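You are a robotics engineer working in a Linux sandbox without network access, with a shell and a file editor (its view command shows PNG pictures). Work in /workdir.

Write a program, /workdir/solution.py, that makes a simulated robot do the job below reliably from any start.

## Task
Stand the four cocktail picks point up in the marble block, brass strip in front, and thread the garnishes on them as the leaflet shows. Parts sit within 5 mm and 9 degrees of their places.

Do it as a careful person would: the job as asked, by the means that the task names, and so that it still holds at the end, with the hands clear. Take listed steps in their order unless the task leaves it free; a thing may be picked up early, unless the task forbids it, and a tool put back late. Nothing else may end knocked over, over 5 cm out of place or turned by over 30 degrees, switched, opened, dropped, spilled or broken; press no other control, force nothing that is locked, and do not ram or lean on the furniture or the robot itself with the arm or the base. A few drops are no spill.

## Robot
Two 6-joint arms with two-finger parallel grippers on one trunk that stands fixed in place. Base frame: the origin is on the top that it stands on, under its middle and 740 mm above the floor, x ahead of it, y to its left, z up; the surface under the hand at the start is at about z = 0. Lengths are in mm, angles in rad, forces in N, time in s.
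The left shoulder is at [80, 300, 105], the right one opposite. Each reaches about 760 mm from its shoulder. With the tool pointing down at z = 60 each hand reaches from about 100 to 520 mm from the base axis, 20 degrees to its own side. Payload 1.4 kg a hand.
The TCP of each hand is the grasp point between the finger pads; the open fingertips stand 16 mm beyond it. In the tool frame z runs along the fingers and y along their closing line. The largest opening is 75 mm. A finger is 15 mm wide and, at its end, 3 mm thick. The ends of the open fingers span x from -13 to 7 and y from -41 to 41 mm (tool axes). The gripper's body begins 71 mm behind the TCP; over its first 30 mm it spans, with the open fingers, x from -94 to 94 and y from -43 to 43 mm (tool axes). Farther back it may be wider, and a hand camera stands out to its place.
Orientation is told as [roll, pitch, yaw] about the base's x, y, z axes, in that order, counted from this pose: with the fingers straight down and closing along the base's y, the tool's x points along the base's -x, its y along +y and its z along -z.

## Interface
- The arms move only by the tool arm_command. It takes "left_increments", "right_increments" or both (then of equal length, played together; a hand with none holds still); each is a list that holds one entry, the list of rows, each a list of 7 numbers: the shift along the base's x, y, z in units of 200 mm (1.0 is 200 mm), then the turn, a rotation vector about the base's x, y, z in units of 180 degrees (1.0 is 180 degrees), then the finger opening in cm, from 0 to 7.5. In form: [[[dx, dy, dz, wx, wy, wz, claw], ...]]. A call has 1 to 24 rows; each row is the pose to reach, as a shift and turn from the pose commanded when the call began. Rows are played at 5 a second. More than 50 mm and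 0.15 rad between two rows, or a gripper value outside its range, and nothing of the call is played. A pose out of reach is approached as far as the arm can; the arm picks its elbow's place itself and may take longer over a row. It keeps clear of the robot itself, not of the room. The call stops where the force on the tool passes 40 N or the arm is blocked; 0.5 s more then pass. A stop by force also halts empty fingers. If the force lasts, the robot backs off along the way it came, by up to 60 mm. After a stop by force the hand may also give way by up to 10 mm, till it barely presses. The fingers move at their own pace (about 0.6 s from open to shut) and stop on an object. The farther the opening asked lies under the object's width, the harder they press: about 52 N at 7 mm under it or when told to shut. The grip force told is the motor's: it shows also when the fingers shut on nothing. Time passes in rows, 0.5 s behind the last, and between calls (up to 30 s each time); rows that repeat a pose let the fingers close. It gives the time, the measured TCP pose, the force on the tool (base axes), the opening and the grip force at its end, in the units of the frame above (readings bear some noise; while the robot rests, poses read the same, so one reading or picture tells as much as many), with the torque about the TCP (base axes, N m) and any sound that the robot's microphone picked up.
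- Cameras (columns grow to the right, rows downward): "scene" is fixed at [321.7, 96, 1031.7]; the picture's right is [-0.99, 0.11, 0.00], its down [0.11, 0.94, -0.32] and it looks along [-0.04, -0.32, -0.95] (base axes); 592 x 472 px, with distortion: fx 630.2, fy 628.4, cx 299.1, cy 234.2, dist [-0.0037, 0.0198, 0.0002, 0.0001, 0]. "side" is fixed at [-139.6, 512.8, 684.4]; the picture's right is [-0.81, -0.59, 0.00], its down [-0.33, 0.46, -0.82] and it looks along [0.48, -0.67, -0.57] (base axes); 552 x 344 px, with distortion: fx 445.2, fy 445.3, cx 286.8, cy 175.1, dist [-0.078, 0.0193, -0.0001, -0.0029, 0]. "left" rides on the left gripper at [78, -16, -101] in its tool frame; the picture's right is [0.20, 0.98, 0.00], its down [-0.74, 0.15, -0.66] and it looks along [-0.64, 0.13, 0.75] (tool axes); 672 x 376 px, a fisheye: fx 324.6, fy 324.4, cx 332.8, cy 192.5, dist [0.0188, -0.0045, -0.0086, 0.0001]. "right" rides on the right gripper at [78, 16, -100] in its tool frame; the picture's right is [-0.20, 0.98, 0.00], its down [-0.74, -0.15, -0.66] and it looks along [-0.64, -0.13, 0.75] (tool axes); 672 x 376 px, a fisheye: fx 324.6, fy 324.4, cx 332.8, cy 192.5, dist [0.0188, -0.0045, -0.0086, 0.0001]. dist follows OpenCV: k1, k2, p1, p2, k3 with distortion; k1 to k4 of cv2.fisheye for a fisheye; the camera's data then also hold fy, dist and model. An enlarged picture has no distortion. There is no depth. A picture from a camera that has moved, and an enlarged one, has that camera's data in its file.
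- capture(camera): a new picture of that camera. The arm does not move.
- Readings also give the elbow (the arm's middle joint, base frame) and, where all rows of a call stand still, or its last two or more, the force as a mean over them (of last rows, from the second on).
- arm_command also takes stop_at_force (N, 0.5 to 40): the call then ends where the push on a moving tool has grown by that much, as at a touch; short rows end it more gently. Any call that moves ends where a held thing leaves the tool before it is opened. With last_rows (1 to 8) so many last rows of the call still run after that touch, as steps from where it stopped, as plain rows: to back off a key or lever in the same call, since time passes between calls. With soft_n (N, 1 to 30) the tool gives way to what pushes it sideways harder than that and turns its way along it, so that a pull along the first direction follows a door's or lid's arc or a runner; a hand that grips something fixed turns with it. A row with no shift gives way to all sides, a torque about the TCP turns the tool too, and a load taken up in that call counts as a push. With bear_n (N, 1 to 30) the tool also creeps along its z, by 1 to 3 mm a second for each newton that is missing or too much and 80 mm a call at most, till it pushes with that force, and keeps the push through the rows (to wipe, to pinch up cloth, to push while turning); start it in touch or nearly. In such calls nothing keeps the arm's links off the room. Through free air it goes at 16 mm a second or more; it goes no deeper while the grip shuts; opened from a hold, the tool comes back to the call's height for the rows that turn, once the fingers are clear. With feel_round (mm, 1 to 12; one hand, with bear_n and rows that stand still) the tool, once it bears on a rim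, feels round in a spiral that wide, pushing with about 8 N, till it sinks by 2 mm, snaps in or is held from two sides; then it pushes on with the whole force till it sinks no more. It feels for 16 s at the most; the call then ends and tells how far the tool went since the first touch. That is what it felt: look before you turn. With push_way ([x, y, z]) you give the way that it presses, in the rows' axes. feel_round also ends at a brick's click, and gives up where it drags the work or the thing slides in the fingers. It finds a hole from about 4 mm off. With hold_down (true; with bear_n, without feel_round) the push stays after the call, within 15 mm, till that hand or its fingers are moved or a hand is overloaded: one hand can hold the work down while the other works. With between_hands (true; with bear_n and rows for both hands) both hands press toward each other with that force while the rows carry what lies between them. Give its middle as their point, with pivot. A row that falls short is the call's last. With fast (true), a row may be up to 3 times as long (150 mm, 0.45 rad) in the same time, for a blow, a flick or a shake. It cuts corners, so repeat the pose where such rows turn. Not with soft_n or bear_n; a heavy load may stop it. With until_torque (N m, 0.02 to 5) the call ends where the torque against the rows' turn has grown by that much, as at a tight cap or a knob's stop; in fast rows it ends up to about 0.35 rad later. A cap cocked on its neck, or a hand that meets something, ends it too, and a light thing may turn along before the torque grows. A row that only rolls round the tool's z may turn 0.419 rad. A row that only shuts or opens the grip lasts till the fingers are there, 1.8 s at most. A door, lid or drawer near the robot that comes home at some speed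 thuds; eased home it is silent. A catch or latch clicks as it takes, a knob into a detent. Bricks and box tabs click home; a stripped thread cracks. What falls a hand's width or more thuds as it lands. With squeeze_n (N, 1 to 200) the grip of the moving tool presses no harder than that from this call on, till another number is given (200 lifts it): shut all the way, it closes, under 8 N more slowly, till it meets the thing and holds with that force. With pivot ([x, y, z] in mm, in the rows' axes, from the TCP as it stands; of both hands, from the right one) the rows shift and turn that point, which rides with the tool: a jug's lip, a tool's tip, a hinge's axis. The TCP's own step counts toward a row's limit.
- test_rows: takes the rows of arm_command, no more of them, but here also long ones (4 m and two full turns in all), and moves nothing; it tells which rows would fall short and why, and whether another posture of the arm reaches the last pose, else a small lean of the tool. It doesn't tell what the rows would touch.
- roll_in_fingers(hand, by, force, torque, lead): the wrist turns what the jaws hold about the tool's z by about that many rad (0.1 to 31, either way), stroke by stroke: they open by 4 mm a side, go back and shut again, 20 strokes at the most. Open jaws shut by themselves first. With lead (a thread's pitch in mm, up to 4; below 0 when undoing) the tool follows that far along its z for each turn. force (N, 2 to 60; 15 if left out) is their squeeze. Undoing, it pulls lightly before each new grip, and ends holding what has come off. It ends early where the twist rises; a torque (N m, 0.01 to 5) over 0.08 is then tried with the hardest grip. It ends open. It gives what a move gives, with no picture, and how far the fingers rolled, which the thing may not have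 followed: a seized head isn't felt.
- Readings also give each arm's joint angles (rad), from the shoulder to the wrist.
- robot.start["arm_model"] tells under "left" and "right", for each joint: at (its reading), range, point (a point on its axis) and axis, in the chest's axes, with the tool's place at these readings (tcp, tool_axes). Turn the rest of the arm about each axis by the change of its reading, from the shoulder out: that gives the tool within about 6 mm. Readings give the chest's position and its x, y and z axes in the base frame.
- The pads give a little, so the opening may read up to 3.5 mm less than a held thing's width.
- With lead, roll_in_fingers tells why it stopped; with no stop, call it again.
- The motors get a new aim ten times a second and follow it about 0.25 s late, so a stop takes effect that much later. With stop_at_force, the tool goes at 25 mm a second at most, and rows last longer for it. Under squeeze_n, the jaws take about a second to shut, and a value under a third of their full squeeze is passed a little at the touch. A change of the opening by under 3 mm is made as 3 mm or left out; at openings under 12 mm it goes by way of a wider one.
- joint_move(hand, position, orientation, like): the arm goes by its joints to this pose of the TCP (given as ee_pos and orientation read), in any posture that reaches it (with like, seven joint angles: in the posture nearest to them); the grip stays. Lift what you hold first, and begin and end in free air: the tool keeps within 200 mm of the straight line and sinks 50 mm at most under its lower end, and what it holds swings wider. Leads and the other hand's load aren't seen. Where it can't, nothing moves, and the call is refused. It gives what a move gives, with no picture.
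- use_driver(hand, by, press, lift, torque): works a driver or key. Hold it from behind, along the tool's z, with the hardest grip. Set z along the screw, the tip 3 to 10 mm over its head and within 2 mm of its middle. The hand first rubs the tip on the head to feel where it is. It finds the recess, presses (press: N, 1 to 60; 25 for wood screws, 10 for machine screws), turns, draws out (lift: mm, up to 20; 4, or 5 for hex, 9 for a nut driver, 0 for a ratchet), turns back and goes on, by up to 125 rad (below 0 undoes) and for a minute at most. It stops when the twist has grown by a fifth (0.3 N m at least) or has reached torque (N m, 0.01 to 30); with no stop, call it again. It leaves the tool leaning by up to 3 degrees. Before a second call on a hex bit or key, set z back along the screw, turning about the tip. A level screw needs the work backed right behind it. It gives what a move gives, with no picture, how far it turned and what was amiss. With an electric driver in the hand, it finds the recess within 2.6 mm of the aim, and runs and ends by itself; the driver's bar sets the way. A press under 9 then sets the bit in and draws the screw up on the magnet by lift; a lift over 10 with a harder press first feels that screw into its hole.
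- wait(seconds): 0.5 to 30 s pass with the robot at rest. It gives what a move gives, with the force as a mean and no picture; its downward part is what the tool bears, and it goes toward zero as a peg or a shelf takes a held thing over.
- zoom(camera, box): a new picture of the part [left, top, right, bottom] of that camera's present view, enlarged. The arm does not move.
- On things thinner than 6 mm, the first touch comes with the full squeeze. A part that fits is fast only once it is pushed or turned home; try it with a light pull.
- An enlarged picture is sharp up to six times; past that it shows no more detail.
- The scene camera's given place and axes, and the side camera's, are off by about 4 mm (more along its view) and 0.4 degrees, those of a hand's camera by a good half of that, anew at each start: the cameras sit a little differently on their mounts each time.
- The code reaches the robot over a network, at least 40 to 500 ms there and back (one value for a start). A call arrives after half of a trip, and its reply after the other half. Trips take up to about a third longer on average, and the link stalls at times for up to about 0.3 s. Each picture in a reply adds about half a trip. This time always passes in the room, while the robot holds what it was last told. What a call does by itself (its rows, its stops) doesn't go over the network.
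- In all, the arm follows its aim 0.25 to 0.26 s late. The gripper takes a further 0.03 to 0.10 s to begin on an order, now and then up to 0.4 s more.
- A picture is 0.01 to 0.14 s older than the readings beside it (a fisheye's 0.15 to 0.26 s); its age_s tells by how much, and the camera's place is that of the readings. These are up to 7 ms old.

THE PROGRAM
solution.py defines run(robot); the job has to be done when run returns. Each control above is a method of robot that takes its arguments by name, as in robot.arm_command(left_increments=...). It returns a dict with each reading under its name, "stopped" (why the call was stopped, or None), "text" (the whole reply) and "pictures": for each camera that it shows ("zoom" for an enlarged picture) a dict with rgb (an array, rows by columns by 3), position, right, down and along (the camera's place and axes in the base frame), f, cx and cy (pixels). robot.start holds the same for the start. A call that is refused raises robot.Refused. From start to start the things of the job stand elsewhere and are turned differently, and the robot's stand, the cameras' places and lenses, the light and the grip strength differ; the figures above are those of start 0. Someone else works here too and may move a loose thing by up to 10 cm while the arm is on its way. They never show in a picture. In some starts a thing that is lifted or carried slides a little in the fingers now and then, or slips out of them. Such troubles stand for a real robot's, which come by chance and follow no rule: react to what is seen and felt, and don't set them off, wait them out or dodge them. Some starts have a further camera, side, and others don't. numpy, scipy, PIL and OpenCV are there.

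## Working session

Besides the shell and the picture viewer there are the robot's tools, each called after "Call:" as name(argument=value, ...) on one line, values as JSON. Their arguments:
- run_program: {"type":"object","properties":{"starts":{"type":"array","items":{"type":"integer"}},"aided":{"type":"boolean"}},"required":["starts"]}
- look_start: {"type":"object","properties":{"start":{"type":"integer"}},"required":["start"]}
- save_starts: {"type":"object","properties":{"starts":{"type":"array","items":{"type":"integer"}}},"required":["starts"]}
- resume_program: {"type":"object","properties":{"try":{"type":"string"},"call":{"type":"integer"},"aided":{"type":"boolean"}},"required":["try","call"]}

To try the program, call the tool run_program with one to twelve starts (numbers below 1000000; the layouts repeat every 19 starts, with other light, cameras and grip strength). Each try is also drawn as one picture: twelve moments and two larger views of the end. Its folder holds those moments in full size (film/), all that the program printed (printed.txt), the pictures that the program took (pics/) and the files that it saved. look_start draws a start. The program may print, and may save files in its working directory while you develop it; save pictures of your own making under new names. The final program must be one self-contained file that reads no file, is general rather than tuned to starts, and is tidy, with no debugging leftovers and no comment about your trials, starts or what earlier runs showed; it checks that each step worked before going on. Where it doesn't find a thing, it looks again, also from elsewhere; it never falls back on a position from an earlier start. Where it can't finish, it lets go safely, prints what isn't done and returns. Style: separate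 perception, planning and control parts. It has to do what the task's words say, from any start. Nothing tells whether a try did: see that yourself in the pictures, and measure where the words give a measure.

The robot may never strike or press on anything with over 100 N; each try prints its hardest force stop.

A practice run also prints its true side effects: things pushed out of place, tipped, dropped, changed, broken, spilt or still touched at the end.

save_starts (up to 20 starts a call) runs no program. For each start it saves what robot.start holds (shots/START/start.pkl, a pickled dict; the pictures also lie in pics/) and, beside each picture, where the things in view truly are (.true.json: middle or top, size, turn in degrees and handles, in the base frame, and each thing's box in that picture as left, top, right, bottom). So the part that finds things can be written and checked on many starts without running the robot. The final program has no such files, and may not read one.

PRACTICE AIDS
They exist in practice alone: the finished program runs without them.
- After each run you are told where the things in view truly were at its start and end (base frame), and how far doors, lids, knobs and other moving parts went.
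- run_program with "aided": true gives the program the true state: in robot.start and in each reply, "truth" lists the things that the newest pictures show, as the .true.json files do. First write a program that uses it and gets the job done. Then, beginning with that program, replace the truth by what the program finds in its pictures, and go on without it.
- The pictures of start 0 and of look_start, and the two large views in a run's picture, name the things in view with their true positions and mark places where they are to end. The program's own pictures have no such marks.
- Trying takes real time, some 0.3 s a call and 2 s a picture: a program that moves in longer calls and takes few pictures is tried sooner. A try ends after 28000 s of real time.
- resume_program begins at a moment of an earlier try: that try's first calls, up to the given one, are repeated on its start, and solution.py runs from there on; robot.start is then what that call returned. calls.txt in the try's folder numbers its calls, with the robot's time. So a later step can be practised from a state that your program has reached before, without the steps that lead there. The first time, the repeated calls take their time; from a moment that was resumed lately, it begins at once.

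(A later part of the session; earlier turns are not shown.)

View /workdir/v/a.png

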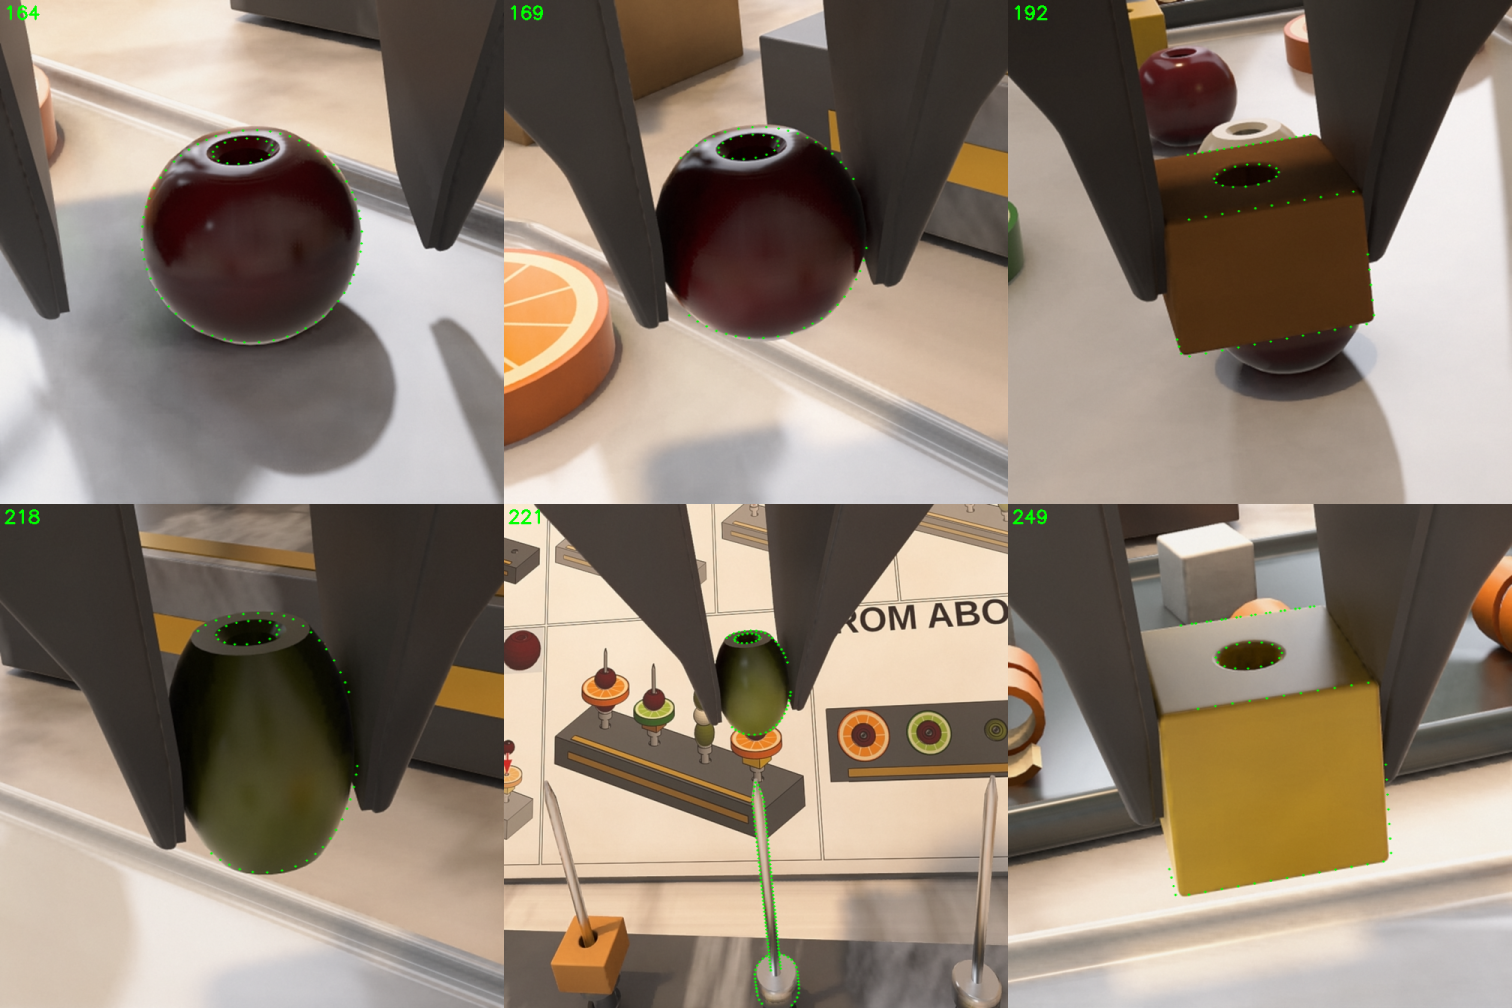

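```bash
cd /workdir && ls && wc -l src/*.py dev/*.py *.py && cat build.py
```

```text
ba.py
build.py
dev
dv.py
fits.py
geo.py
kin.py
lib.py
mont.py
pb.py
pics
probe_base.py
runs
shots
show.py
solution.py
src
start0
t1.py
t10.py
t11.py
t12.py
t13.py
t14.py
t15.py
t16.py
t17.py
t2.py
t3.py
t4.py
t5.py
t6.py
t7.py
t8.py
t9.py
v
   209 src/a_base.py
   115 src/b_things.py
   222 src/c_camera.py
   190 src/d_find.py
    31 src/e_eye.py
   107 src/f_plan.py
   138 src/g_arm.py
   157 src/h_job.py
    73 dev/log.py
    15 dev/rest.py
   101 ba.py
     8 build.py
    59 dv.py
    11 fits.py
    51 geo.py
    50 kin.py
  1169 lib.py
    13 mont.py
    78 pb.py
    45 probe_base.py
    11 show.py
  1244 solution.py
    14 t1.py
    21 t10.py
     7 t11.py
    10 t12.py
    16 t13.py
    10 t14.py
    12 t15.py
    12 t16.py
    12 t17.py
    45 t2.py
    10 t3.py
    10 t4.py
    19 t5.py
    26 t6.py
    13 t7.py
    27 t8.py
    14 t9.py
  4375 total
import glob, sys
src=''.join(open(f).read() for f in sorted(glob.glob('/workdir/src/*.py')))
open('/workdir/lib.py','w').write(src)
if len(sys.argv)>1:
    out=src.rstrip('\n')+'\n'
    if sys.argv[1]!='final':
        for f in sys.argv[1:]: out+='\n\n'+open(f'/workdir/dev/{f}.py').read()
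    open('/workdir/solution.py','w').write(out)
```

```bash
cd /workdir && cat src/a_base.py src/b_things.py
```

```text
"""Stands four cocktail picks in the marble block and threads the garnishes on them.

The right arm does all the work. It first learns its own kinematic errors from its hand
camera, then measures every part before gripping it, in the fingers, and after setting it.

Parts of this file: geometry, the things of the job, perception, planning, control, the job.
Lengths are in mm and angles in rad.
"""
from collections import namedtuple
from itertools import combinations, product

import cv2
import numpy as np
from scipy import sparse
from scipy.sparse.csgraph import connected_components
from scipy.sparse.linalg import spsolve
from scipy.spatial import ConvexHull
from scipy.spatial.transform import Rotation


class Setback(Exception):
    """A step did not work out; it may be tried again."""


# ======================================================================================
# Geometry
# ======================================================================================

UP = np.array([0.0, 0.0, 1.0])
FINGERS_DOWN = np.diag([-1.0, 1.0, -1.0])
DEG = np.pi / 180


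def length(v):
    return np.linalg.norm(v, axis=-1)


def unit(v):
    return v / (length(v)[..., None] + 1e-12)


def skew(v):
    """The matrices that take the cross product with v."""
    return np.cross(np.eye(3), np.asarray(v, float)[..., None, :])


def turn(vector):
    """Rotation matrices from rotation vectors."""
    vector = np.asarray(vector, float)
    angle, k = length(vector)[..., None, None], skew(unit(vector))
    return np.eye(3) + np.sin(angle) * k + (1 - np.cos(angle)) * k @ k


def turn_between(first, second):
    """The rotation vectors, in base axes, that take the first axes to the second."""
    matrix = second @ np.swapaxes(first, -1, -2)
    return Rotation.from_matrix(matrix.reshape(-1, 3, 3)).as_rotvec().reshape(matrix.shape[:-1])


def swing(first, second):
    """The smallest rotation that takes the first direction to the second."""
    axis = np.cross(first, second)
    return turn(unit(axis) * np.arctan2(length(axis), first @ second))


def wrap(angle, period=2 * np.pi):
    return (angle + period / 2) % period - period / 2


def tool_axes(heading, tilt):
    """Tool axes with a level closing line and the fingers tilted toward the heading."""
    heading, tilt = np.asarray(heading)[..., None], np.asarray(tilt)[..., None]
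    return turn(heading * UP) @ turn(tilt * [0, -1, 0]) @ FINGERS_DOWN


class Pose:
    """A place p with axes R (as columns), or an array of them."""

    def __init__(self, p, R=np.eye(3)):
        self.p, self.R = np.asarray(p, float), R

    def __matmul__(self, other):
        return Pose(self.p + (self.R @ other.p[..., None])[..., 0], self.R @ other.R)

    def inverse(self):
        return Pose(-self.p @ self.R, self.R.T)

    def outward(self, points):
        """Points given in this frame, told in the frame around it."""
        return np.asarray(points, float) @ self.R.T + self.p

    def inward(self, points):
        return (np.asarray(points, float) - self.p) @ self.R

    def shifted(self, shift):
        return Pose(self.p + shift, self.R)

    @property
    def axis(self):
        return self.R[..., 2]

    @property
    def yaw(self):
        """The turn about the vertical; for the tool, its heading."""
        return np.arctan2(-self.R[..., 0, 1], self.R[..., 1, 1])


class Solid:
    """The convex hull of some corners."""

    def __init__(self, corners):
        hull = ConvexHull(corners)
        self.corners = hull.points[hull.vertices]
        self.planes = np.unique(hull.equations.round(4), axis=0)

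    def distance(self, points):
        """A lower bound of the distance; below zero inside."""
        return (points @ self.planes[:, :3].T + self.planes[:, 3]).max(-1)

    def hides(self, points, eye, margin):
        """Whether the solid, grown by the margin, lies between the eye and each point."""
        outside = points @ self.planes[:, :3].T + self.planes[:, 3] - margin
        rate = (eye - points) @ self.planes[:, :3].T + 1e-9
        crossing = -outside / rate
        enters = np.where(rate < 0, crossing, 0).max(-1)
        leaves = np.where(rate > 0, crossing, 1).min(-1)
        return np.maximum(enters, 0) < np.minimum(leaves, 1)


def box(xs, ys, zs):
    return Solid(list(product(xs, ys, zs)))


def ring(radius, z, x=0.0, y=0.0, count=48):
    angle = np.arange(count) * 2 * np.pi / count
    return np.c_[x + radius * np.cos(angle), y + radius * np.sin(angle), np.full(count, z)]


def rectangle(half_x, y0, y1, z):
    return np.array([[-half_x, y0, z], [half_x, y0, z], [half_x, y1, z], [-half_x, y1, z]], float)


def turned(profile):
    """A convex solid of revolution from (radius, z) pairs."""
    return Solid(np.vstack([ring(radius, z) for radius, z in profile]))


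def along_loop(loop, spacing):
    """Evenly spaced points on a closed line, with its direction at each."""
    sides = np.roll(loop, -1, axis=0) - loop
    ends = np.cumsum(length(sides))
    count = max(8, int(ends[-1] / spacing))
    way = (np.arange(count) + 0.5) * ends[-1] / count
    side = np.searchsorted(ends, way)
    direction = unit(sides[side])
    return loop[side] + sides[side] - direction * (ends[side] - way)[:, None], direction


class Kinematics:
    """The right arm's nominal chain. All methods take arrays of postures or poses, too."""

    JOINTS = [0, 1, 3, 4, 5, 6]

    def __init__(self, start):
        model = start["arm_model"]["right"]
        chest = Pose(start["chest position"], np.array(start["chest axes"], float).T)
        self.home = np.array(model["at"])[self.JOINTS]
        self.low, self.high = np.array(model["range"])[self.JOINTS].T
        self.pivots = chest.outward(np.array(model["point"])[self.JOINTS])
        self.axes = unit(np.array(model["axis"])[self.JOINTS] @ chest.R.T)
        axes = Rotation.from_matrix(np.array(model["tool_axes"]).T).as_matrix()
        self.tool = chest @ Pose(model["tcp"], axes)

    def chain(self, q):
        """The tool's pose, and a point on each joint's axis and its direction."""
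        link = Pose(np.zeros(q.shape[:-1] + (3,)), np.broadcast_to(np.eye(3), q.shape[:-1] + (3, 3)))
        pivots, axes = [], []
        for joint, (pivot, axis) in enumerate(zip(self.pivots, self.axes)):
            pivots.append(link.R @ pivot + link.p)
            axes.append(link.R @ axis)
            R = turn((q[..., joint, None] - self.home[joint]) * axis)
            link = link @ Pose(pivot - R @ pivot, R)
        return link @ self.tool, np.stack(pivots, -2), np.stack(axes, -2)

    def pose(self, q):
        return self.chain(q)[0]

    def solve(self, pose, near=None):
        """The posture for a pose, whatever the joints' ranges; NaN where the arm is too short."""
        wrist = (pose @ Pose(self.tool.inward(self.pivots[5]))).p - self.pivots[0]
        q = np.zeros(wrist.shape[:-1] + (6,)) + (self.home if near is None else near)
        if near is None:
            q[..., 0] = np.arctan2(wrist[..., 1], wrist[..., 0]) * self.axes[0, 2]
        for _ in range(30):
            tool, pivots, axes = self.chain(q)
            miss = np.concatenate([pose.p - tool.p, 200 * turn_between(tool.R, pose.R)], -1)
            if length(miss).max() < 0.01:
                break
            slope = np.concatenate([np.cross(axes, tool.p[..., None, :] - pivots), 200 * axes], -1)
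            normal = slope @ np.swapaxes(slope, -1, -2) + 10 * np.eye(6)
            step = np.linalg.solve(normal, slope @ miss[..., None])[..., 0]
            q = q + step / np.maximum(1, np.abs(step).max(-1, keepdims=True) / 0.35)
        return np.where(length(miss)[..., None] < 0.5, q, np.nan)

    def slack(self, q):
        """How far the tightest joint is from the end of its range."""
        return np.nan_to_num(np.minimum(q - self.low, self.high - q).min(-1), nan=-1.0)


# ======================================================================================
# The things of the job
# ======================================================================================

class Shape:
    """Convex solids and lines drawn on them. The origin is under the middle, z is up."""

    def __init__(self, name, solids, marks=(), spacing=1.5, yaws=None, colour=None):
        self.name, self.solids, self.spacing, self.colour = name, solids, spacing, colour
        self.yaws = yaws  # the range of turns in which it is looked for; None if it is round
        self.marks = [along_loop(mark, min(spacing, 1.2) if len(mark) > 4 else spacing) for mark in marks]
        corners = np.vstack([solid.corners for solid in solids])
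        self.height, self.width = corners[:, 2].max(), 2 * corners[:, 1].max()
        self.radius = length(corners[:, :2]).max()
        self.bounds = box(*zip(corners.min(0), corners.max(0)))
        self.relief = max([0] + [-solids[0].distance(mark).min() for mark in marks])  # how deep marks are sunk
        self.skin = np.vstack([self.edges(eye)[0] for eye in ring(1000, 500, count=5)])[::3]

    def edges(self, eye):
        """The points and directions of the outlines and marks that show from the eye."""
        facing = swing(UP, unit(UP * self.height / 2 - eye))
        loops = list(self.marks)
        for solid in self.solids:
            seen = (solid.corners - eye) @ facing
            flat = (1000 * seen[:, :2] / seen[:, 2:]).astype(np.float32)
            outline = cv2.convexHull(flat, returnPoints=False)[:, 0]
            loops.append(along_loop(solid.corners[outline], self.spacing))
        points, directions = map(np.vstack, zip(*loops))
        shown = ~self.hides(points, eye, -0.25 - self.relief)
        return points[shown], directions[shown]

    def hides(self, points, eye, margin):
        hidden = self.bounds.hides(points, eye, margin)
        hidden[hidden] = np.any([solid.hides(points[hidden], eye, margin) for solid in self.solids], axis=0)
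        return hidden


# A thing's doubt is the covariance of its shift and turn, in its own axes.
Thing = namedtuple("Thing", "shape pose doubt", defaults=[0.0])
Colour = namedtuple("Colour", "hues saturations darkest", defaults=[0.0])  # ranges, the hues in degrees


def ball(name, radius, height, end_radius, colour):
    """An ellipsoid with both ends cut flat, bored along its axis."""
    latitude = np.linspace(-1, 1, 17) * np.arccos(end_radius / radius)
    z = height / 2 * (1 + np.sin(latitude) / np.sin(latitude[-1]))
    return Shape(name, [turned(zip(radius * np.cos(latitude), z))], [ring(BORE, height)], colour=colour)


def wheel(name, radius, height, colour):
    solid = turned([(radius, 0), (radius, height)])
    return Shape(name, [solid], [ring(radius, height), ring(BORE, height)], 2.0, colour=colour)


def cube(name, side, height, colour):
    half = side / 2
    marks = [rectangle(half, -half, half, height), ring(BORE, height)]
    return Shape(name, [box((-half, half), (-half, half), (0, height))], marks, yaws=(-45 * DEG, 45 * DEG), colour=colour)


BORE = 3.1
CHERRY = ball("cherry", 11.5, 19.3, 5.2, Colour((-35, 14), (0.25, 1)))
OLIVE = ball("olive", 10.0, 24.0, 5.2, Colour((48, 100), (0.3, 1)))
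ONION = ball("pearl onion", 10.5, 17.2, 5.2, Colour((-180, 180), (0, 0.27), 0.45))
ORANGE = wheel("orange wheel", 25.0, 8.0, Colour((8, 48), (0.25, 1)))
LIME = wheel("lime wheel", 21.0, 8.0, Colour((58, 140), (0.2, 1)))
GINGER = cube("candied ginger", 18.0, 13.0, Colour((14, 39), (0.35, 1)))
PINEAPPLE = cube("pineapple cube", 20.0, 18.0, Colour((39, 65), (0.3, 1)))
GARNISHES = (ORANGE, LIME, CHERRY, OLIVE, PINEAPPLE, GINGER, ONION)

# The leaflet: the picks from left to right with the brass strip in front, each from the bottom up.
RECIPE = ((CHERRY, ORANGE, CHERRY), (GINGER, LIME, CHERRY), (OLIVE, ONION, OLIVE), (PINEAPPLE, ORANGE, CHERRY))

COLLAR_TOP, PICK_LENGTH, SHAFT_RADIUS = 44.0, 118.0, 1.6
SHAFT = turned([(SHAFT_RADIUS, 40), (SHAFT_RADIUS, 112), (0.3, PICK_LENGTH)])
PICK = Shape("pick", [turned([(3.0, 0), (4.0, 1), (4.0, 38)]),
                      turned([(6, 35), (7, 36), (7, 43), (6, COLLAR_TOP)]), SHAFT])

BLOCK_TOP = 34.0
BLOCK_SEATS = np.array([[x, 8.0, 9.0] for x in (-93, -31, 31, 93)])  # where the picks' feet stand
BLOCK = Shape("marble block", [box((-127.5, 127.5), (-35, 35), (0, BLOCK_TOP))],
              [rectangle(110, -31, -23, BLOCK_TOP + 0.3), rectangle(110, 13, 21, -35.3)[:, [0, 2, 1]]]
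              + [ring(4.5, BLOCK_TOP - 1.0, x, y) for x, y, _ in BLOCK_SEATS], 4.0, (-135 * DEG, -45 * DEG))

HOLDER_SEATS = np.array([[x, 0.0, 5.0] for x in (-67.5, -22.5, 22.5, 67.5)])
HOLDER = Shape("pick holder", [box((-87.5, 87.5), (-23, 23), (0, 26))],
               [rectangle(87.5, -23, 23, 26)] + [ring(5.7, 26, x, y) for x, y, _ in HOLDER_SEATS], 4.0, (0, np.pi),
               Colour((15, 50), (0.2, 1)))

TRAY_FLOOR = 4.0


def finger(side):
    """A finger with its carrier, in the tool's frame when shut."""
    sections = [(16, -6, 3), (-10, -30, 8), (-40, -62, 19), (-50, -94, 23), (-62, -94, 25)]  # z, reach, thickness
    corners = [list(product((x, 7), (0, side * y), (z,))) for z, x, y in sections]
    solids = [Solid(lower + upper) for lower, upper in zip(corners, corners[1:])]
    return Shape("finger", solids + [box((-94, 7), (-side * 40, side * 26), (-71, -61))])


FINGERS = {side: finger(side) for side in (-1, 1)}
FINGER_CORNER = np.array([7.0, 0.0, 16.0])  # the lowest point of the tilted fingers
HAND_BODY = Shape("hand", [box((-94, 8), (-44, 44), (-90, -71)), box((-100, -12), (-32, 32), (-200, -90))])
HAND_CAMERA = Shape("camera", [Solid([(x, y, z) for y in (-1, 35) for x, z in
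                                      ((66, -109), (89, -88), (106, -107), (83, -129))]),
                               Solid([(x, y + dy, z + dz) for x, y, z in ((-14, 4, -126), (80, 16, -110))
                                      for dy, dz in product((-6, 6), repeat=2)])])


def hand_things(tool, opening):
    """The fingers and the gripper's body as things."""
    fingers = [Thing(shape, tool @ Pose([0, side * opening / 2, 0])) for side, shape in FINGERS.items()]
    return fingers + [Thing(HAND_BODY, tool)]
```

```bash
cd /workdir && cat src/c_camera.py
```

```text
# ======================================================================================
# Perception: cameras and the arm's calibration
# ======================================================================================

FAINT_EDGE = 3.0  # grey levels


def camera_pose(picture):
    axes = np.array([picture["right"], picture["down"], picture["along"]]).T
    return Pose(picture["position"], Rotation.from_matrix(axes).as_matrix())


class View:
    """A picture with its lens and the camera's pose."""

    OPPONENT_COLOURS = np.array([[0.33, 0.34, 0.33], [1, -1, 0], [0.4, 0.4, -0.8]], np.float32)

    def __init__(self, picture, pose=None):
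        self.rgb = picture["rgb"]
        self.pose = pose or camera_pose(picture)
        self.size = np.array(self.rgb.shape[1::-1])
        self.focal = np.array([picture["f"], picture.get("fy", picture["f"])])
        self.centre = np.array([picture["cx"], picture["cy"]])
        self.model, self.dist = picture.get("model"), picture.get("dist")
        self.tones = self.rgb.astype(np.float32) @ self.OPPONENT_COLOURS.T
        brightness = self.tones[::8, ::8, 0]
        self.white = 1 + np.median(self.rgb[::8, ::8][brightness >= np.median(brightness)], axis=0)
        self.screens = []  # the things that may stand in the way of the view
        self._slopes = {}

    def _distort(self, x):
        r2 = np.minimum((x * x).sum(-1, keepdims=True), 100) + 1e-12
        if self.model == "fisheye":
            angle = np.arctan(np.sqrt(r2))
            return x * angle / np.sqrt(r2) * np.polyval([*self.dist[::-1], 1], angle ** 2)
        if self.dist is None:
            return x
        k1, k2, p1, p2, k3 = self.dist
        r2, p = np.minimum(r2, 2), np.array([p2, p1])
        return x * (np.polyval([k3, k2, k1, 1], r2) + 2 * (x @ p)[..., None]) + r2 * p

    def lens(self, local):
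        """The pixels of points given in the camera's frame."""
        return self._distort(local[..., :2] / np.maximum(local[..., 2:], 1e-3)) * self.focal + self.centre

    def project(self, points):
        return self.lens(self.pose.inward(points))

    def rays(self, pixels):
        """Unit directions in the camera's frame."""
        wanted = (pixels - self.centre) / self.focal
        x = wanted.copy()
        for _ in range(40):
            x *= (length(wanted) / (length(self._distort(x)) + 1e-12))[..., None]
        return unit(np.concatenate([x, np.ones_like(x[..., :1])], -1))

    def shows(self, points, margin=1.0, others=()):
        """Which points lie in the picture and behind nothing."""
        pixels = self.project(points)
        shown = ((pixels > 3) & (pixels < self.size - 4)).all(-1) & (unit(points - self.pose.p) @ self.pose.axis > 0.52)
        for thing in (*self.screens, *others):
            shown[shown] = ~thing.shape.hides(thing.pose.inward(points[shown]), thing.pose.inward(self.pose.p), margin)
        return shown

    def slopes(self, blur):
        blur = max(0.8, round(2 * blur) / 2)
        if blur not in self._slopes:
            self._slopes[blur] = slope_field(self.tones, blur)
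        return self._slopes[blur]

    def scale(self, point):
        """Pixels per mm at a point."""
        across = unit(np.cross(point - self.pose.p, self.pose.R[:, 1]))
        return length(self.project(point + across) - self.project(point))


def sample(image, pixels):
    """The image's values at a two-dimensional array of pixels."""
    return cv2.remap(image, pixels.astype(np.float32), None, cv2.INTER_LINEAR, borderMode=cv2.BORDER_REPLICATE)


def slope_field(tones, blur):
    """The squared slope of the tones: its size, and its direction as a vector at twice the angle."""
    smooth = cv2.GaussianBlur(tones, (0, 0), blur)
    x, y = (cv2.Scharr(smooth, -1, *order, scale=np.hypot(blur, 1) / 32) for order in ((1, 0), (0, 1)))
    total = np.ones((1, 3), np.float32)
    return np.dstack([cv2.transform(part, total) for part in (x * x + y * y, x * x - y * y, 2 * x * y)])


def doubled(directions):
    """Unit vectors at twice the angle of the normals to these directions."""
    x, y = np.moveaxis(unit(directions[..., :2]), -1, 0)
    return np.stack([y * y - x * x, -2 * x * y], -1)


def edge_strength(slopes):
    """Slopes scaled so that any distinct edge counts as one, whatever its contrast."""
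    return slopes[..., 1:] / (slopes[..., :1] + FAINT_EDGE ** 2)


class Calibration:
    """How the true joints and the hand camera's mount differ from what is read.

    Each joint has an offset, a gain error, a sag under the hand's weight and some play.
    They are found by a bundle adjustment over features that several hand pictures show.
    """

    PLAY = 0.0027  # the motor's way across half of a joint's play
    SPREAD = np.r_[[0.002, 0.03, 0.03, 0.04, 0.04, 0.08], [0.005] * 6, [0.02] * 6,
                   [0.003, 0.0003, 0.0003, 0.0003, 0.0015, 0.001], [2.5] * 3, [0.005] * 3]
    JITTER = np.array([0.0012, 0.0004, 0.0005, 0.0006, 0.0008, 0.0006])  # left over at any one posture
    PIXEL_NOISE = 0.001  # rad

    def __init__(self, kinematics, mount):
        self.kinematics, self.nominal_mount = kinematics, mount
        self.errors = np.zeros(len(self.SPREAD))
        self.shots, self.matches = [], []
        self.landmarks = np.zeros((0, 3))  # the places of the features that fit well

    def _causes(self, q, play):
        """What each of a joint's four errors is multiplied by."""
        tool, pivots, axes = self.kinematics.chain(q)
        weight = (tool @ Pose([-44, 0, -130])).p[..., None, :]
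        lever = (axes * np.cross(UP, weight - pivots)).sum(-1) / 400
        return np.stack([np.ones_like(q), q - self.kinematics.home, lever, play + 0 * q], -2)

    def _deviation(self, q, play):
        return (self._causes(q, play) * self.errors[:24].reshape(4, 6)).sum(-2)

    def joints(self, motors, play=0.0):
        return motors + self._deviation(motors, play)

    def motors(self, joints):
        return joints - self._deviation(joints - self._deviation(joints, 0.0), 0.0)

    @property
    def mount(self):
        """The camera's pose in the tool's frame."""
        return Pose(self.nominal_mount.p + self.errors[24:27], turn(self.errors[27:]) @ self.nominal_mount.R)

    def add(self, view, motors, play):
        """Takes in a hand picture and matches its features with those of the earlier ones."""
        sift = cv2.SIFT_create(1500, contrastThreshold=0.015, enable_precise_upscale=True)
        spots, looks = sift.detectAndCompute(cv2.cvtColor(view.rgb, cv2.COLOR_RGB2GRAY), None)
        if len(spots) < 20:
            return
        rays = view.rays(np.array([spot.pt for spot in spots]))
        looks = np.sqrt(looks / looks.sum(1, keepdims=True))
        first = sum(len(shot["rays"]) for shot in self.shots)
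        for shot in self.shots:
            unlike = 1 - looks @ shot["looks"].T
            best, second = np.partition(unlike, 1, axis=1)[:, :2].T
            partner = unlike.argmin(1)
            mutual = unlike.argmin(0)[partner] == np.arange(len(rays))
            on_hand = length(rays - shot["rays"][partner]) < 0.01
            good = np.flatnonzero((best < 0.55 * second) & mutual & ~on_hand)
            self.matches.append(np.c_[first + good, shot["first"] + partner[good]])
        self.shots.append(dict(rays=rays, looks=looks, first=first, motors=motors, play=play))

    def adjust(self):
        """Fits the errors to all pictures so far; returns how many sightings agree with the fit."""
        motors, play = (np.array([shot[key] for shot in self.shots]) for key in ("motors", "play"))
        jitter = np.zeros_like(motors)
        for gate in (0.1, 0.02, 0.006):
            cameras = self.kinematics.pose(self.joints(motors, play) + jitter) @ self.mount
            shot, ray, point, places = self._tracks(cameras, gate)
            if len(places) < 20:
                return 0
            for _ in range(5):
                misses = self._improve(motors, play, jitter, shot, ray, point, places)
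        agrees = misses < 2 * self.PIXEL_NOISE
        self.landmarks = places[np.bincount(point, agrees) > 3]
        return int(agrees.sum())

    def _tracks(self, cameras, gate):
        """Joins the matches into points; gives each sighting's shot, ray and point, and the points."""
        ray = np.vstack([shot["rays"] for shot in self.shots])
        shot = np.repeat(np.arange(len(self.shots)), [len(shot["rays"]) for shot in self.shots])
        eye, way = cameras.p[shot], np.einsum("nij,nj->ni", cameras.R[shot], ray)
        a, b = np.vstack(self.matches).T
        meet = np.abs((unit(np.cross(eye[a] - eye[b], way[b])) * way[a]).sum(1)) < gate
        links = sparse.coo_matrix((np.ones(meet.sum()), (a[meet], b[meet])), (len(ray),) * 2)
        count, point = connected_components(links, directed=False)
        across = np.eye(3) - way[:, :, None] * way[:, None, :]
        normal, pull, worst = np.zeros((count, 3, 3)), np.zeros((count, 3, 1)), np.zeros(count)
        np.add.at(normal, point, across)
        np.add.at(pull, point, across @ eye[:, :, None])
        places = np.linalg.solve(normal + 1e-9 * np.eye(3), pull)[..., 0]
        np.maximum.at(worst, point, length(unit(places[point] - eye) - way))
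        good = (np.bincount(point) > 2) & (np.linalg.eigvalsh(normal)[:, 0] > 0.01) & (worst < 1.5 * gate)
        used = good[point]
        return shot[used], ray[used], (np.cumsum(good) - 1)[point[used]], places[good]

    def _improve(self, motors, play, jitter, shot, ray, point, places):
        """One Gauss-Newton step on the errors, the jitter and the places, all changed in place."""
        tools, pivots, axes = self.kinematics.chain(self.joints(motors, play) + jitter)
        cameras = tools @ self.mount
        way, sight = np.einsum("nij,nj->ni", cameras.R[shot], ray), places[point] - cameras.p[shot]
        miss = unit(sight) - way
        usual = max(1.5 * self.PIXEL_NOISE, 2 * np.median(length(miss)))
        weight = 1.5 / np.hypot(usual, length(miss))

        by_place = (np.eye(3) - unit(sight)[:, :, None] * unit(sight)[:, None, :]) / length(sight)[:, None, None]
        sweep = np.cross(axes, cameras.p[:, None] - pivots)
        by_joint = skew(way) @ axes[shot].swapaxes(1, 2) - by_place @ sweep[shot].swapaxes(1, 2)
        by_error = (by_joint[:, :, None] * self._causes(motors, play)[shot, None]).reshape(-1, 3, 24)
        slopes = np.concatenate([by_error, -by_place @ tools.R[shot], skew(way) @ tools.R[shot],
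                                 by_joint, by_place], 2) * weight[:, None, None]
        shared, own = len(self.errors), len(self.errors) + jitter.size
        columns = np.c_[np.tile(np.arange(shared), (len(shot), 1)), shared + 6 * shot[:, None] + np.arange(6),
                        own + 3 * point[:, None] + np.arange(3)].repeat(3, axis=0)
        slope = sparse.csr_matrix((slopes.ravel(), columns.ravel(), np.arange(len(columns) + 1) * columns.shape[1]))
        prior = np.r_[self.SPREAD, np.tile(self.JITTER, len(motors)), np.full(places.size, 1e3)] ** -2
        pull = slope.T @ (miss * weight[:, None]).ravel()
        pull[:own] += prior[:own] * np.r_[self.errors, jitter.ravel()]
        step = spsolve((slope.T @ slope + sparse.diags(prior)).tocsc(), -pull)
        self.errors += step[:shared]
        jitter += step[shared:own].reshape(-1, 6)
        places += step[own:].reshape(-1, 3)
        return length(miss)
```

```bash
cd /workdir && cat src/d_find.py src/e_eye.py
```

```text
# ======================================================================================
# Perception: finding and measuring things
# ======================================================================================

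def loosened(thing, level, height, yaw=0.0, lean=0.0):
    """The thing with more doubt about its pose."""
    spread = np.kron(np.eye(2), thing.pose.R.T) * [level, level, height, lean, lean, yaw * bool(thing.shape.yaws)]
    return thing._replace(doubt=thing.doubt + spread @ spread.T)


def nudged(pose, change):
    return pose @ Pose(change[..., :3], turn(change[..., 3:]))


def shown_edges(shape, pose, view, others):
    """The points and directions, in the shape's frame, of those of its edges that the view shows."""
    points, directions = shape.edges(pose.inward(view.pose.p))
    shown = view.shows(pose.outward(points), others=others)
    return points[shown], directions[shown]


def likely_changes(thing, views, others, freedom, count):
    """Tries poses within the thing's doubt; gives the best few, as multiples of the freedom."""
    outlines = []
    for view in views:
        points, directions = shown_edges(thing.shape, thing.pose, view, others)
        if len(points) > 5:
            every = 1 + len(points) // 100
            points, ends = points[::every], (points + directions)[::every]
            normals = doubled(view.project(thing.pose.outward(ends)) - view.project(thing.pose.outward(points)))
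            outlines.append((view, points, normals, view.slopes(0.5 * view.scale(thing.pose.p))))

    def merits(changes):
        poses, total = nudged(thing.pose, changes @ freedom.T), 0.0
        for view, points, normals, slopes in outlines:
            pixels = view.project(points @ poses.R.swapaxes(1, 2) + poses.p[:, None])
            total += (edge_strength(sample(slopes, pixels)) * normals).sum((1, 2))
        return total / max(1, sum(len(outline[1]) for outline in outlines)) - 0.01 * length(changes) ** 2

    scatter = np.random.default_rng(0).normal(size=(1500, 6))
    felt = length(freedom[:3].T) + length(freedom[3:].T) * length(thing.shape.bounds.corners).max()
    changes = 1.3 * scatter * (felt > 0.3)
    merit, best = merits(changes), []
    while len(best) < count and merit.max() > -1:
        top = changes[merit.argmax()]
        near = top + scatter[:150] * (felt > 0.3) / np.maximum(1.5 * felt, 2)
        best.append(near[merits(near).argmax()])
        merit[length((changes - top) * felt) < 2] = -1
    return best


def edge_misses(shape, pose, view, others, reach):
    """For each shown edge point: the way to the picture's edge, its trust, and its slope by the pose."""
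    points, directions = shown_edges(shape, pose, view, others)
    if len(points) == 0:
        return np.zeros(0), np.zeros(0), np.zeros((0, 6))
    scale, pixels = view.scale(pose.outward(points.mean(0))), view.project(pose.outward(points))
    by_shift = (view.project(pose.outward(points[:, None] + 0.1 * np.eye(3))) - pixels[:, None]) / 0.1
    along = unit(np.einsum("ni,nij->nj", directions, by_shift))
    normals = along[:, ::-1] * [1, -1]
    reach = max(reach * scale, 0.8)
    steps = np.arange(-int(2.5 * reach) - 1, int(2.5 * reach) + 2)
    slopes = sample(view.slopes(0.15 * scale), pixels[:, None] + steps[:, None] * normals[:, None])
    steep = np.sqrt(slopes[..., 0])
    before, here, after = steep[:, :-2], steep[:, 1:-1], steep[:, 2:]
    ways = steps[1:-1] + (after - before) / np.maximum(2 * (2 * here - before - after), 1e-3)
    strength = (edge_strength(slopes[:, 1:-1]) * doubled(along)[:, None]).sum(-1).clip(0)
    trust = strength * (here > np.maximum(before, after)) * np.exp(-0.5 * (ways / reach) ** 2)
    chosen = np.arange(len(points)), (trust * np.sqrt(here)).argmax(1)
    push = np.einsum("nij,nj->ni", by_shift, normals) / scale
    return ways[chosen] / scale, trust[chosen], np.c_[push, np.cross(points, push)]


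def measure(thing, views, others=()):
    """Fits the thing's edges to the views. Gives the thing, and the share of its edges that were seen."""
    variances, directions = np.linalg.eigh(thing.doubt)
    freedom, fits = directions * np.sqrt(variances.clip(0)), []
    for change in likely_changes(thing, views, others, freedom, 1 if len(views) > 2 else 3):
        for reach in (1.0, 0.7, 0.5, 0.35, 0.35):
            pose = nudged(thing.pose, freedom @ change)
            normal, pull, trusts = np.eye(6), -change, []
            for view in views:
                ways, trust, slope = edge_misses(thing.shape, pose, view, others, reach)
                noise = np.hypot(0.08, 0.25 / view.scale(pose.p))
                weighted = (slope @ freedom).T * trust / (max(len(trust), 40) * noise ** 2)
                normal, pull = normal + weighted @ slope @ freedom, pull + weighted @ ways
                trusts.extend(trust)
            change = change + np.linalg.solve(normal, pull)
        support = sum(trusts) / max(len(trusts), 15)
        fitted = Thing(thing.shape, nudged(thing.pose, freedom @ change), freedom @ np.linalg.solve(normal, freedom.T))
        fits.append((support - 0.005 * change @ change, fitted, support))
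    return max(fits, key=lambda fit: fit[0])[1:]


def colour_of(thing, views):
    """The thing's hue, saturation and brightness, against the white of each picture."""
    middle, colours = thing.shape.height / 2 * UP, []
    for view in views:
        rim, _ = thing.shape.edges(thing.pose.inward(view.pose.p))
        spots = thing.pose.outward(middle + (rim - middle) * np.array([0.5, 0.65, 0.8])[:, None, None])
        colours.extend(sample(view.rgb, view.project(spots)).reshape(-1, 3) / view.white)
    return cv2.cvtColor(np.median(colours, axis=0).astype(np.float32)[None, None], cv2.COLOR_RGB2HSV)[0, 0]


def has_its_colour(thing, views):
    if thing.shape.colour is None:
        return True
    hue, saturation, brightness = colour_of(thing, views)
    (low, high), (palest, fullest), darkest = thing.shape.colour
    return (hue - low) % 360 <= high - low and palest <= saturation <= fullest and brightness >= darkest


def overlaps(thing, others):
    middle = thing.pose.outward(thing.shape.height / 2 * UP)
    return any(solid.distance(other.pose.inward(middle)) < 4 for other in others for solid in other.shape.solids)


class Survey:
    """Finds things anywhere on the table, by their edges in top views made from many pictures."""

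    STEP, COARSE = 1.25, 8  # mm a cell; cells between the points that are projected exactly
    CORNER, CELLS = np.array([60.0, -640.0]), (56 * 8, 80 * 8)

    def __init__(self, views):
        self.views, self._levels = views, {}
        coarse = np.stack(np.meshgrid(*(np.arange(n // self.COARSE) for n in self.CELLS)), -1)
        self.grid = self.CORNER + ((coarse + 0.5) * self.COARSE - 0.5) * self.STEP

    @staticmethod
    def sharpness(view, points):
        """How well the view shows level detail at these points."""
        sight = view.pose.p - points
        return view.shows(points, margin=3.0) * (200 * sight[..., 2] / length(sight) ** 2) ** 2

    def best_views(self, point, count=6):
        sharpness = np.array([self.sharpness(view, point[None])[0] for view in self.views])
        return [self.views[index] for index in np.argsort(-sharpness)[:count] if sharpness[index] > 0]

    def level(self, z):
        """The edges at this height, as a mean over the views."""
        if z not in self._levels:
            points, total, weights = np.insert(self.grid, 2, z, axis=-1), 0.0, 0.05
            for view in self.views:
                weight = cv2.resize(self.sharpness(view, points).astype(np.float32), self.CELLS)[..., None]
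                top_view = sample(view.tones, cv2.resize(view.project(points), self.CELLS))
                total, weights = total + weight * edge_strength(slope_field(top_view, 0.9)), weights + weight
            self._levels[z] = total / weights
        return self._levels[z]

    def guesses(self, shape, z):
        """Poses at which the edges of the shape's top match, the best first."""
        points, directions = shape.edges(1e4 * UP)
        top = points[:, 2] > shape.height - 12.5
        points, directions, heights = points[top], directions[top], 3 * np.round((z + points[top, 2]) / 3)
        yaws = np.arange(*shape.yaws, 4 / shape.radius) if shape.yaws else [0.0]
        half, scores = int(shape.radius / self.STEP) + 2, []
        for yaw in yaws:
            R, score = turn(yaw * UP), 0.0
            columns, rows = np.round((points @ R.T)[:, :2] / self.STEP).astype(int).T + half
            for height in np.unique(heights):
                pattern = np.zeros((2 * half + 1, 2 * half + 1, 2), np.float32)
                np.add.at(pattern, (rows, columns), doubled(directions @ R.T) * (heights == height)[:, None])
                score += sum(cv2.filter2D(self.level(height)[..., k], -1, pattern[..., k],
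                                          borderType=cv2.BORDER_CONSTANT) for k in (0, 1))
            scores.append(score / len(points))
        score, best_yaw = np.max(scores, axis=0), np.take(yaws, np.argmax(scores, axis=0))
        while score.max() > 0.1:
            _, _, _, cell = cv2.minMaxLoc(score)
            yield Pose([*(self.CORNER + self.STEP * np.array(cell)), z], turn(best_yaw[cell[::-1]] * UP))
            cv2.circle(score, cell, 8, 0, -1)

    def find(self, shape, z, count=1, known=()):
        """Up to so many things of this shape that stand at this height, the surest first."""
        fits = []
        for pose, _ in zip(self.guesses(shape, z), range(60)):
            taken = [*known, *(thing for thing, support in fits if support > 0.6)]
            views = self.best_views(pose.outward(shape.height * UP))
            thing = loosened(Thing(shape, pose), 2.0, 2.5, 2 / shape.radius)
            if len(views) > 1 and not overlaps(thing, taken) and has_its_colour(thing, views):
                fits.append(measure(thing, views, known))
            if len(fits) > count + 2:
                break
        found = []
        self.found=sorted(fits, key=lambda fit: -fit[1])
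        for thing, support in sorted(fits, key=lambda fit: -fit[1]):
            if support > 0.4 and not overlaps(thing, found):
                found.append(thing)
        return found[:count]


class Eye:
    """The right hand's camera."""

    def __init__(self, robot, arm):
        self.robot, self.arm, self.calibration = robot, arm, arm.calibration
        self.lens = View(robot.start["pictures"]["right"])

    def look(self, points=None):
        """A picture from where the hand stands, enlarged on the points if any are given."""
        if points is None:
            picture = self.robot.capture(camera="right")["pictures"]["right"]
        else:
            picture = self.robot.zoom(camera="right", box=self._box(points))["pictures"]["zoom"]
        view = View(picture)
        view.motors, view.play, view.opening = self.arm.motors, self.arm.play, self.arm.opening
        self.locate(view)
        return view

    def locate(self, view):
        """Sets the view's pose by the present calibration."""
        view.tool = self.calibration.kinematics.pose(self.calibration.joints(view.motors, view.play))
        view.pose, view.screens = view.tool @ self.calibration.mount, hand_things(view.tool, view.opening)

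    def _box(self, points):
        self.lens.pose = self.arm.tool @ self.calibration.mount
        pixels = self.lens.project(points).clip(0, self.lens.size)
        half = np.clip(np.ptp(pixels, axis=0).max() / 2 + 20, 56, self.lens.size.min() // 2 - 1)
        middle = np.clip((pixels.min(0) + pixels.max(0)) / 2, half, self.lens.size - half)
        return [int(round(edge)) for edge in (*(middle - half), *(middle + half))]
```

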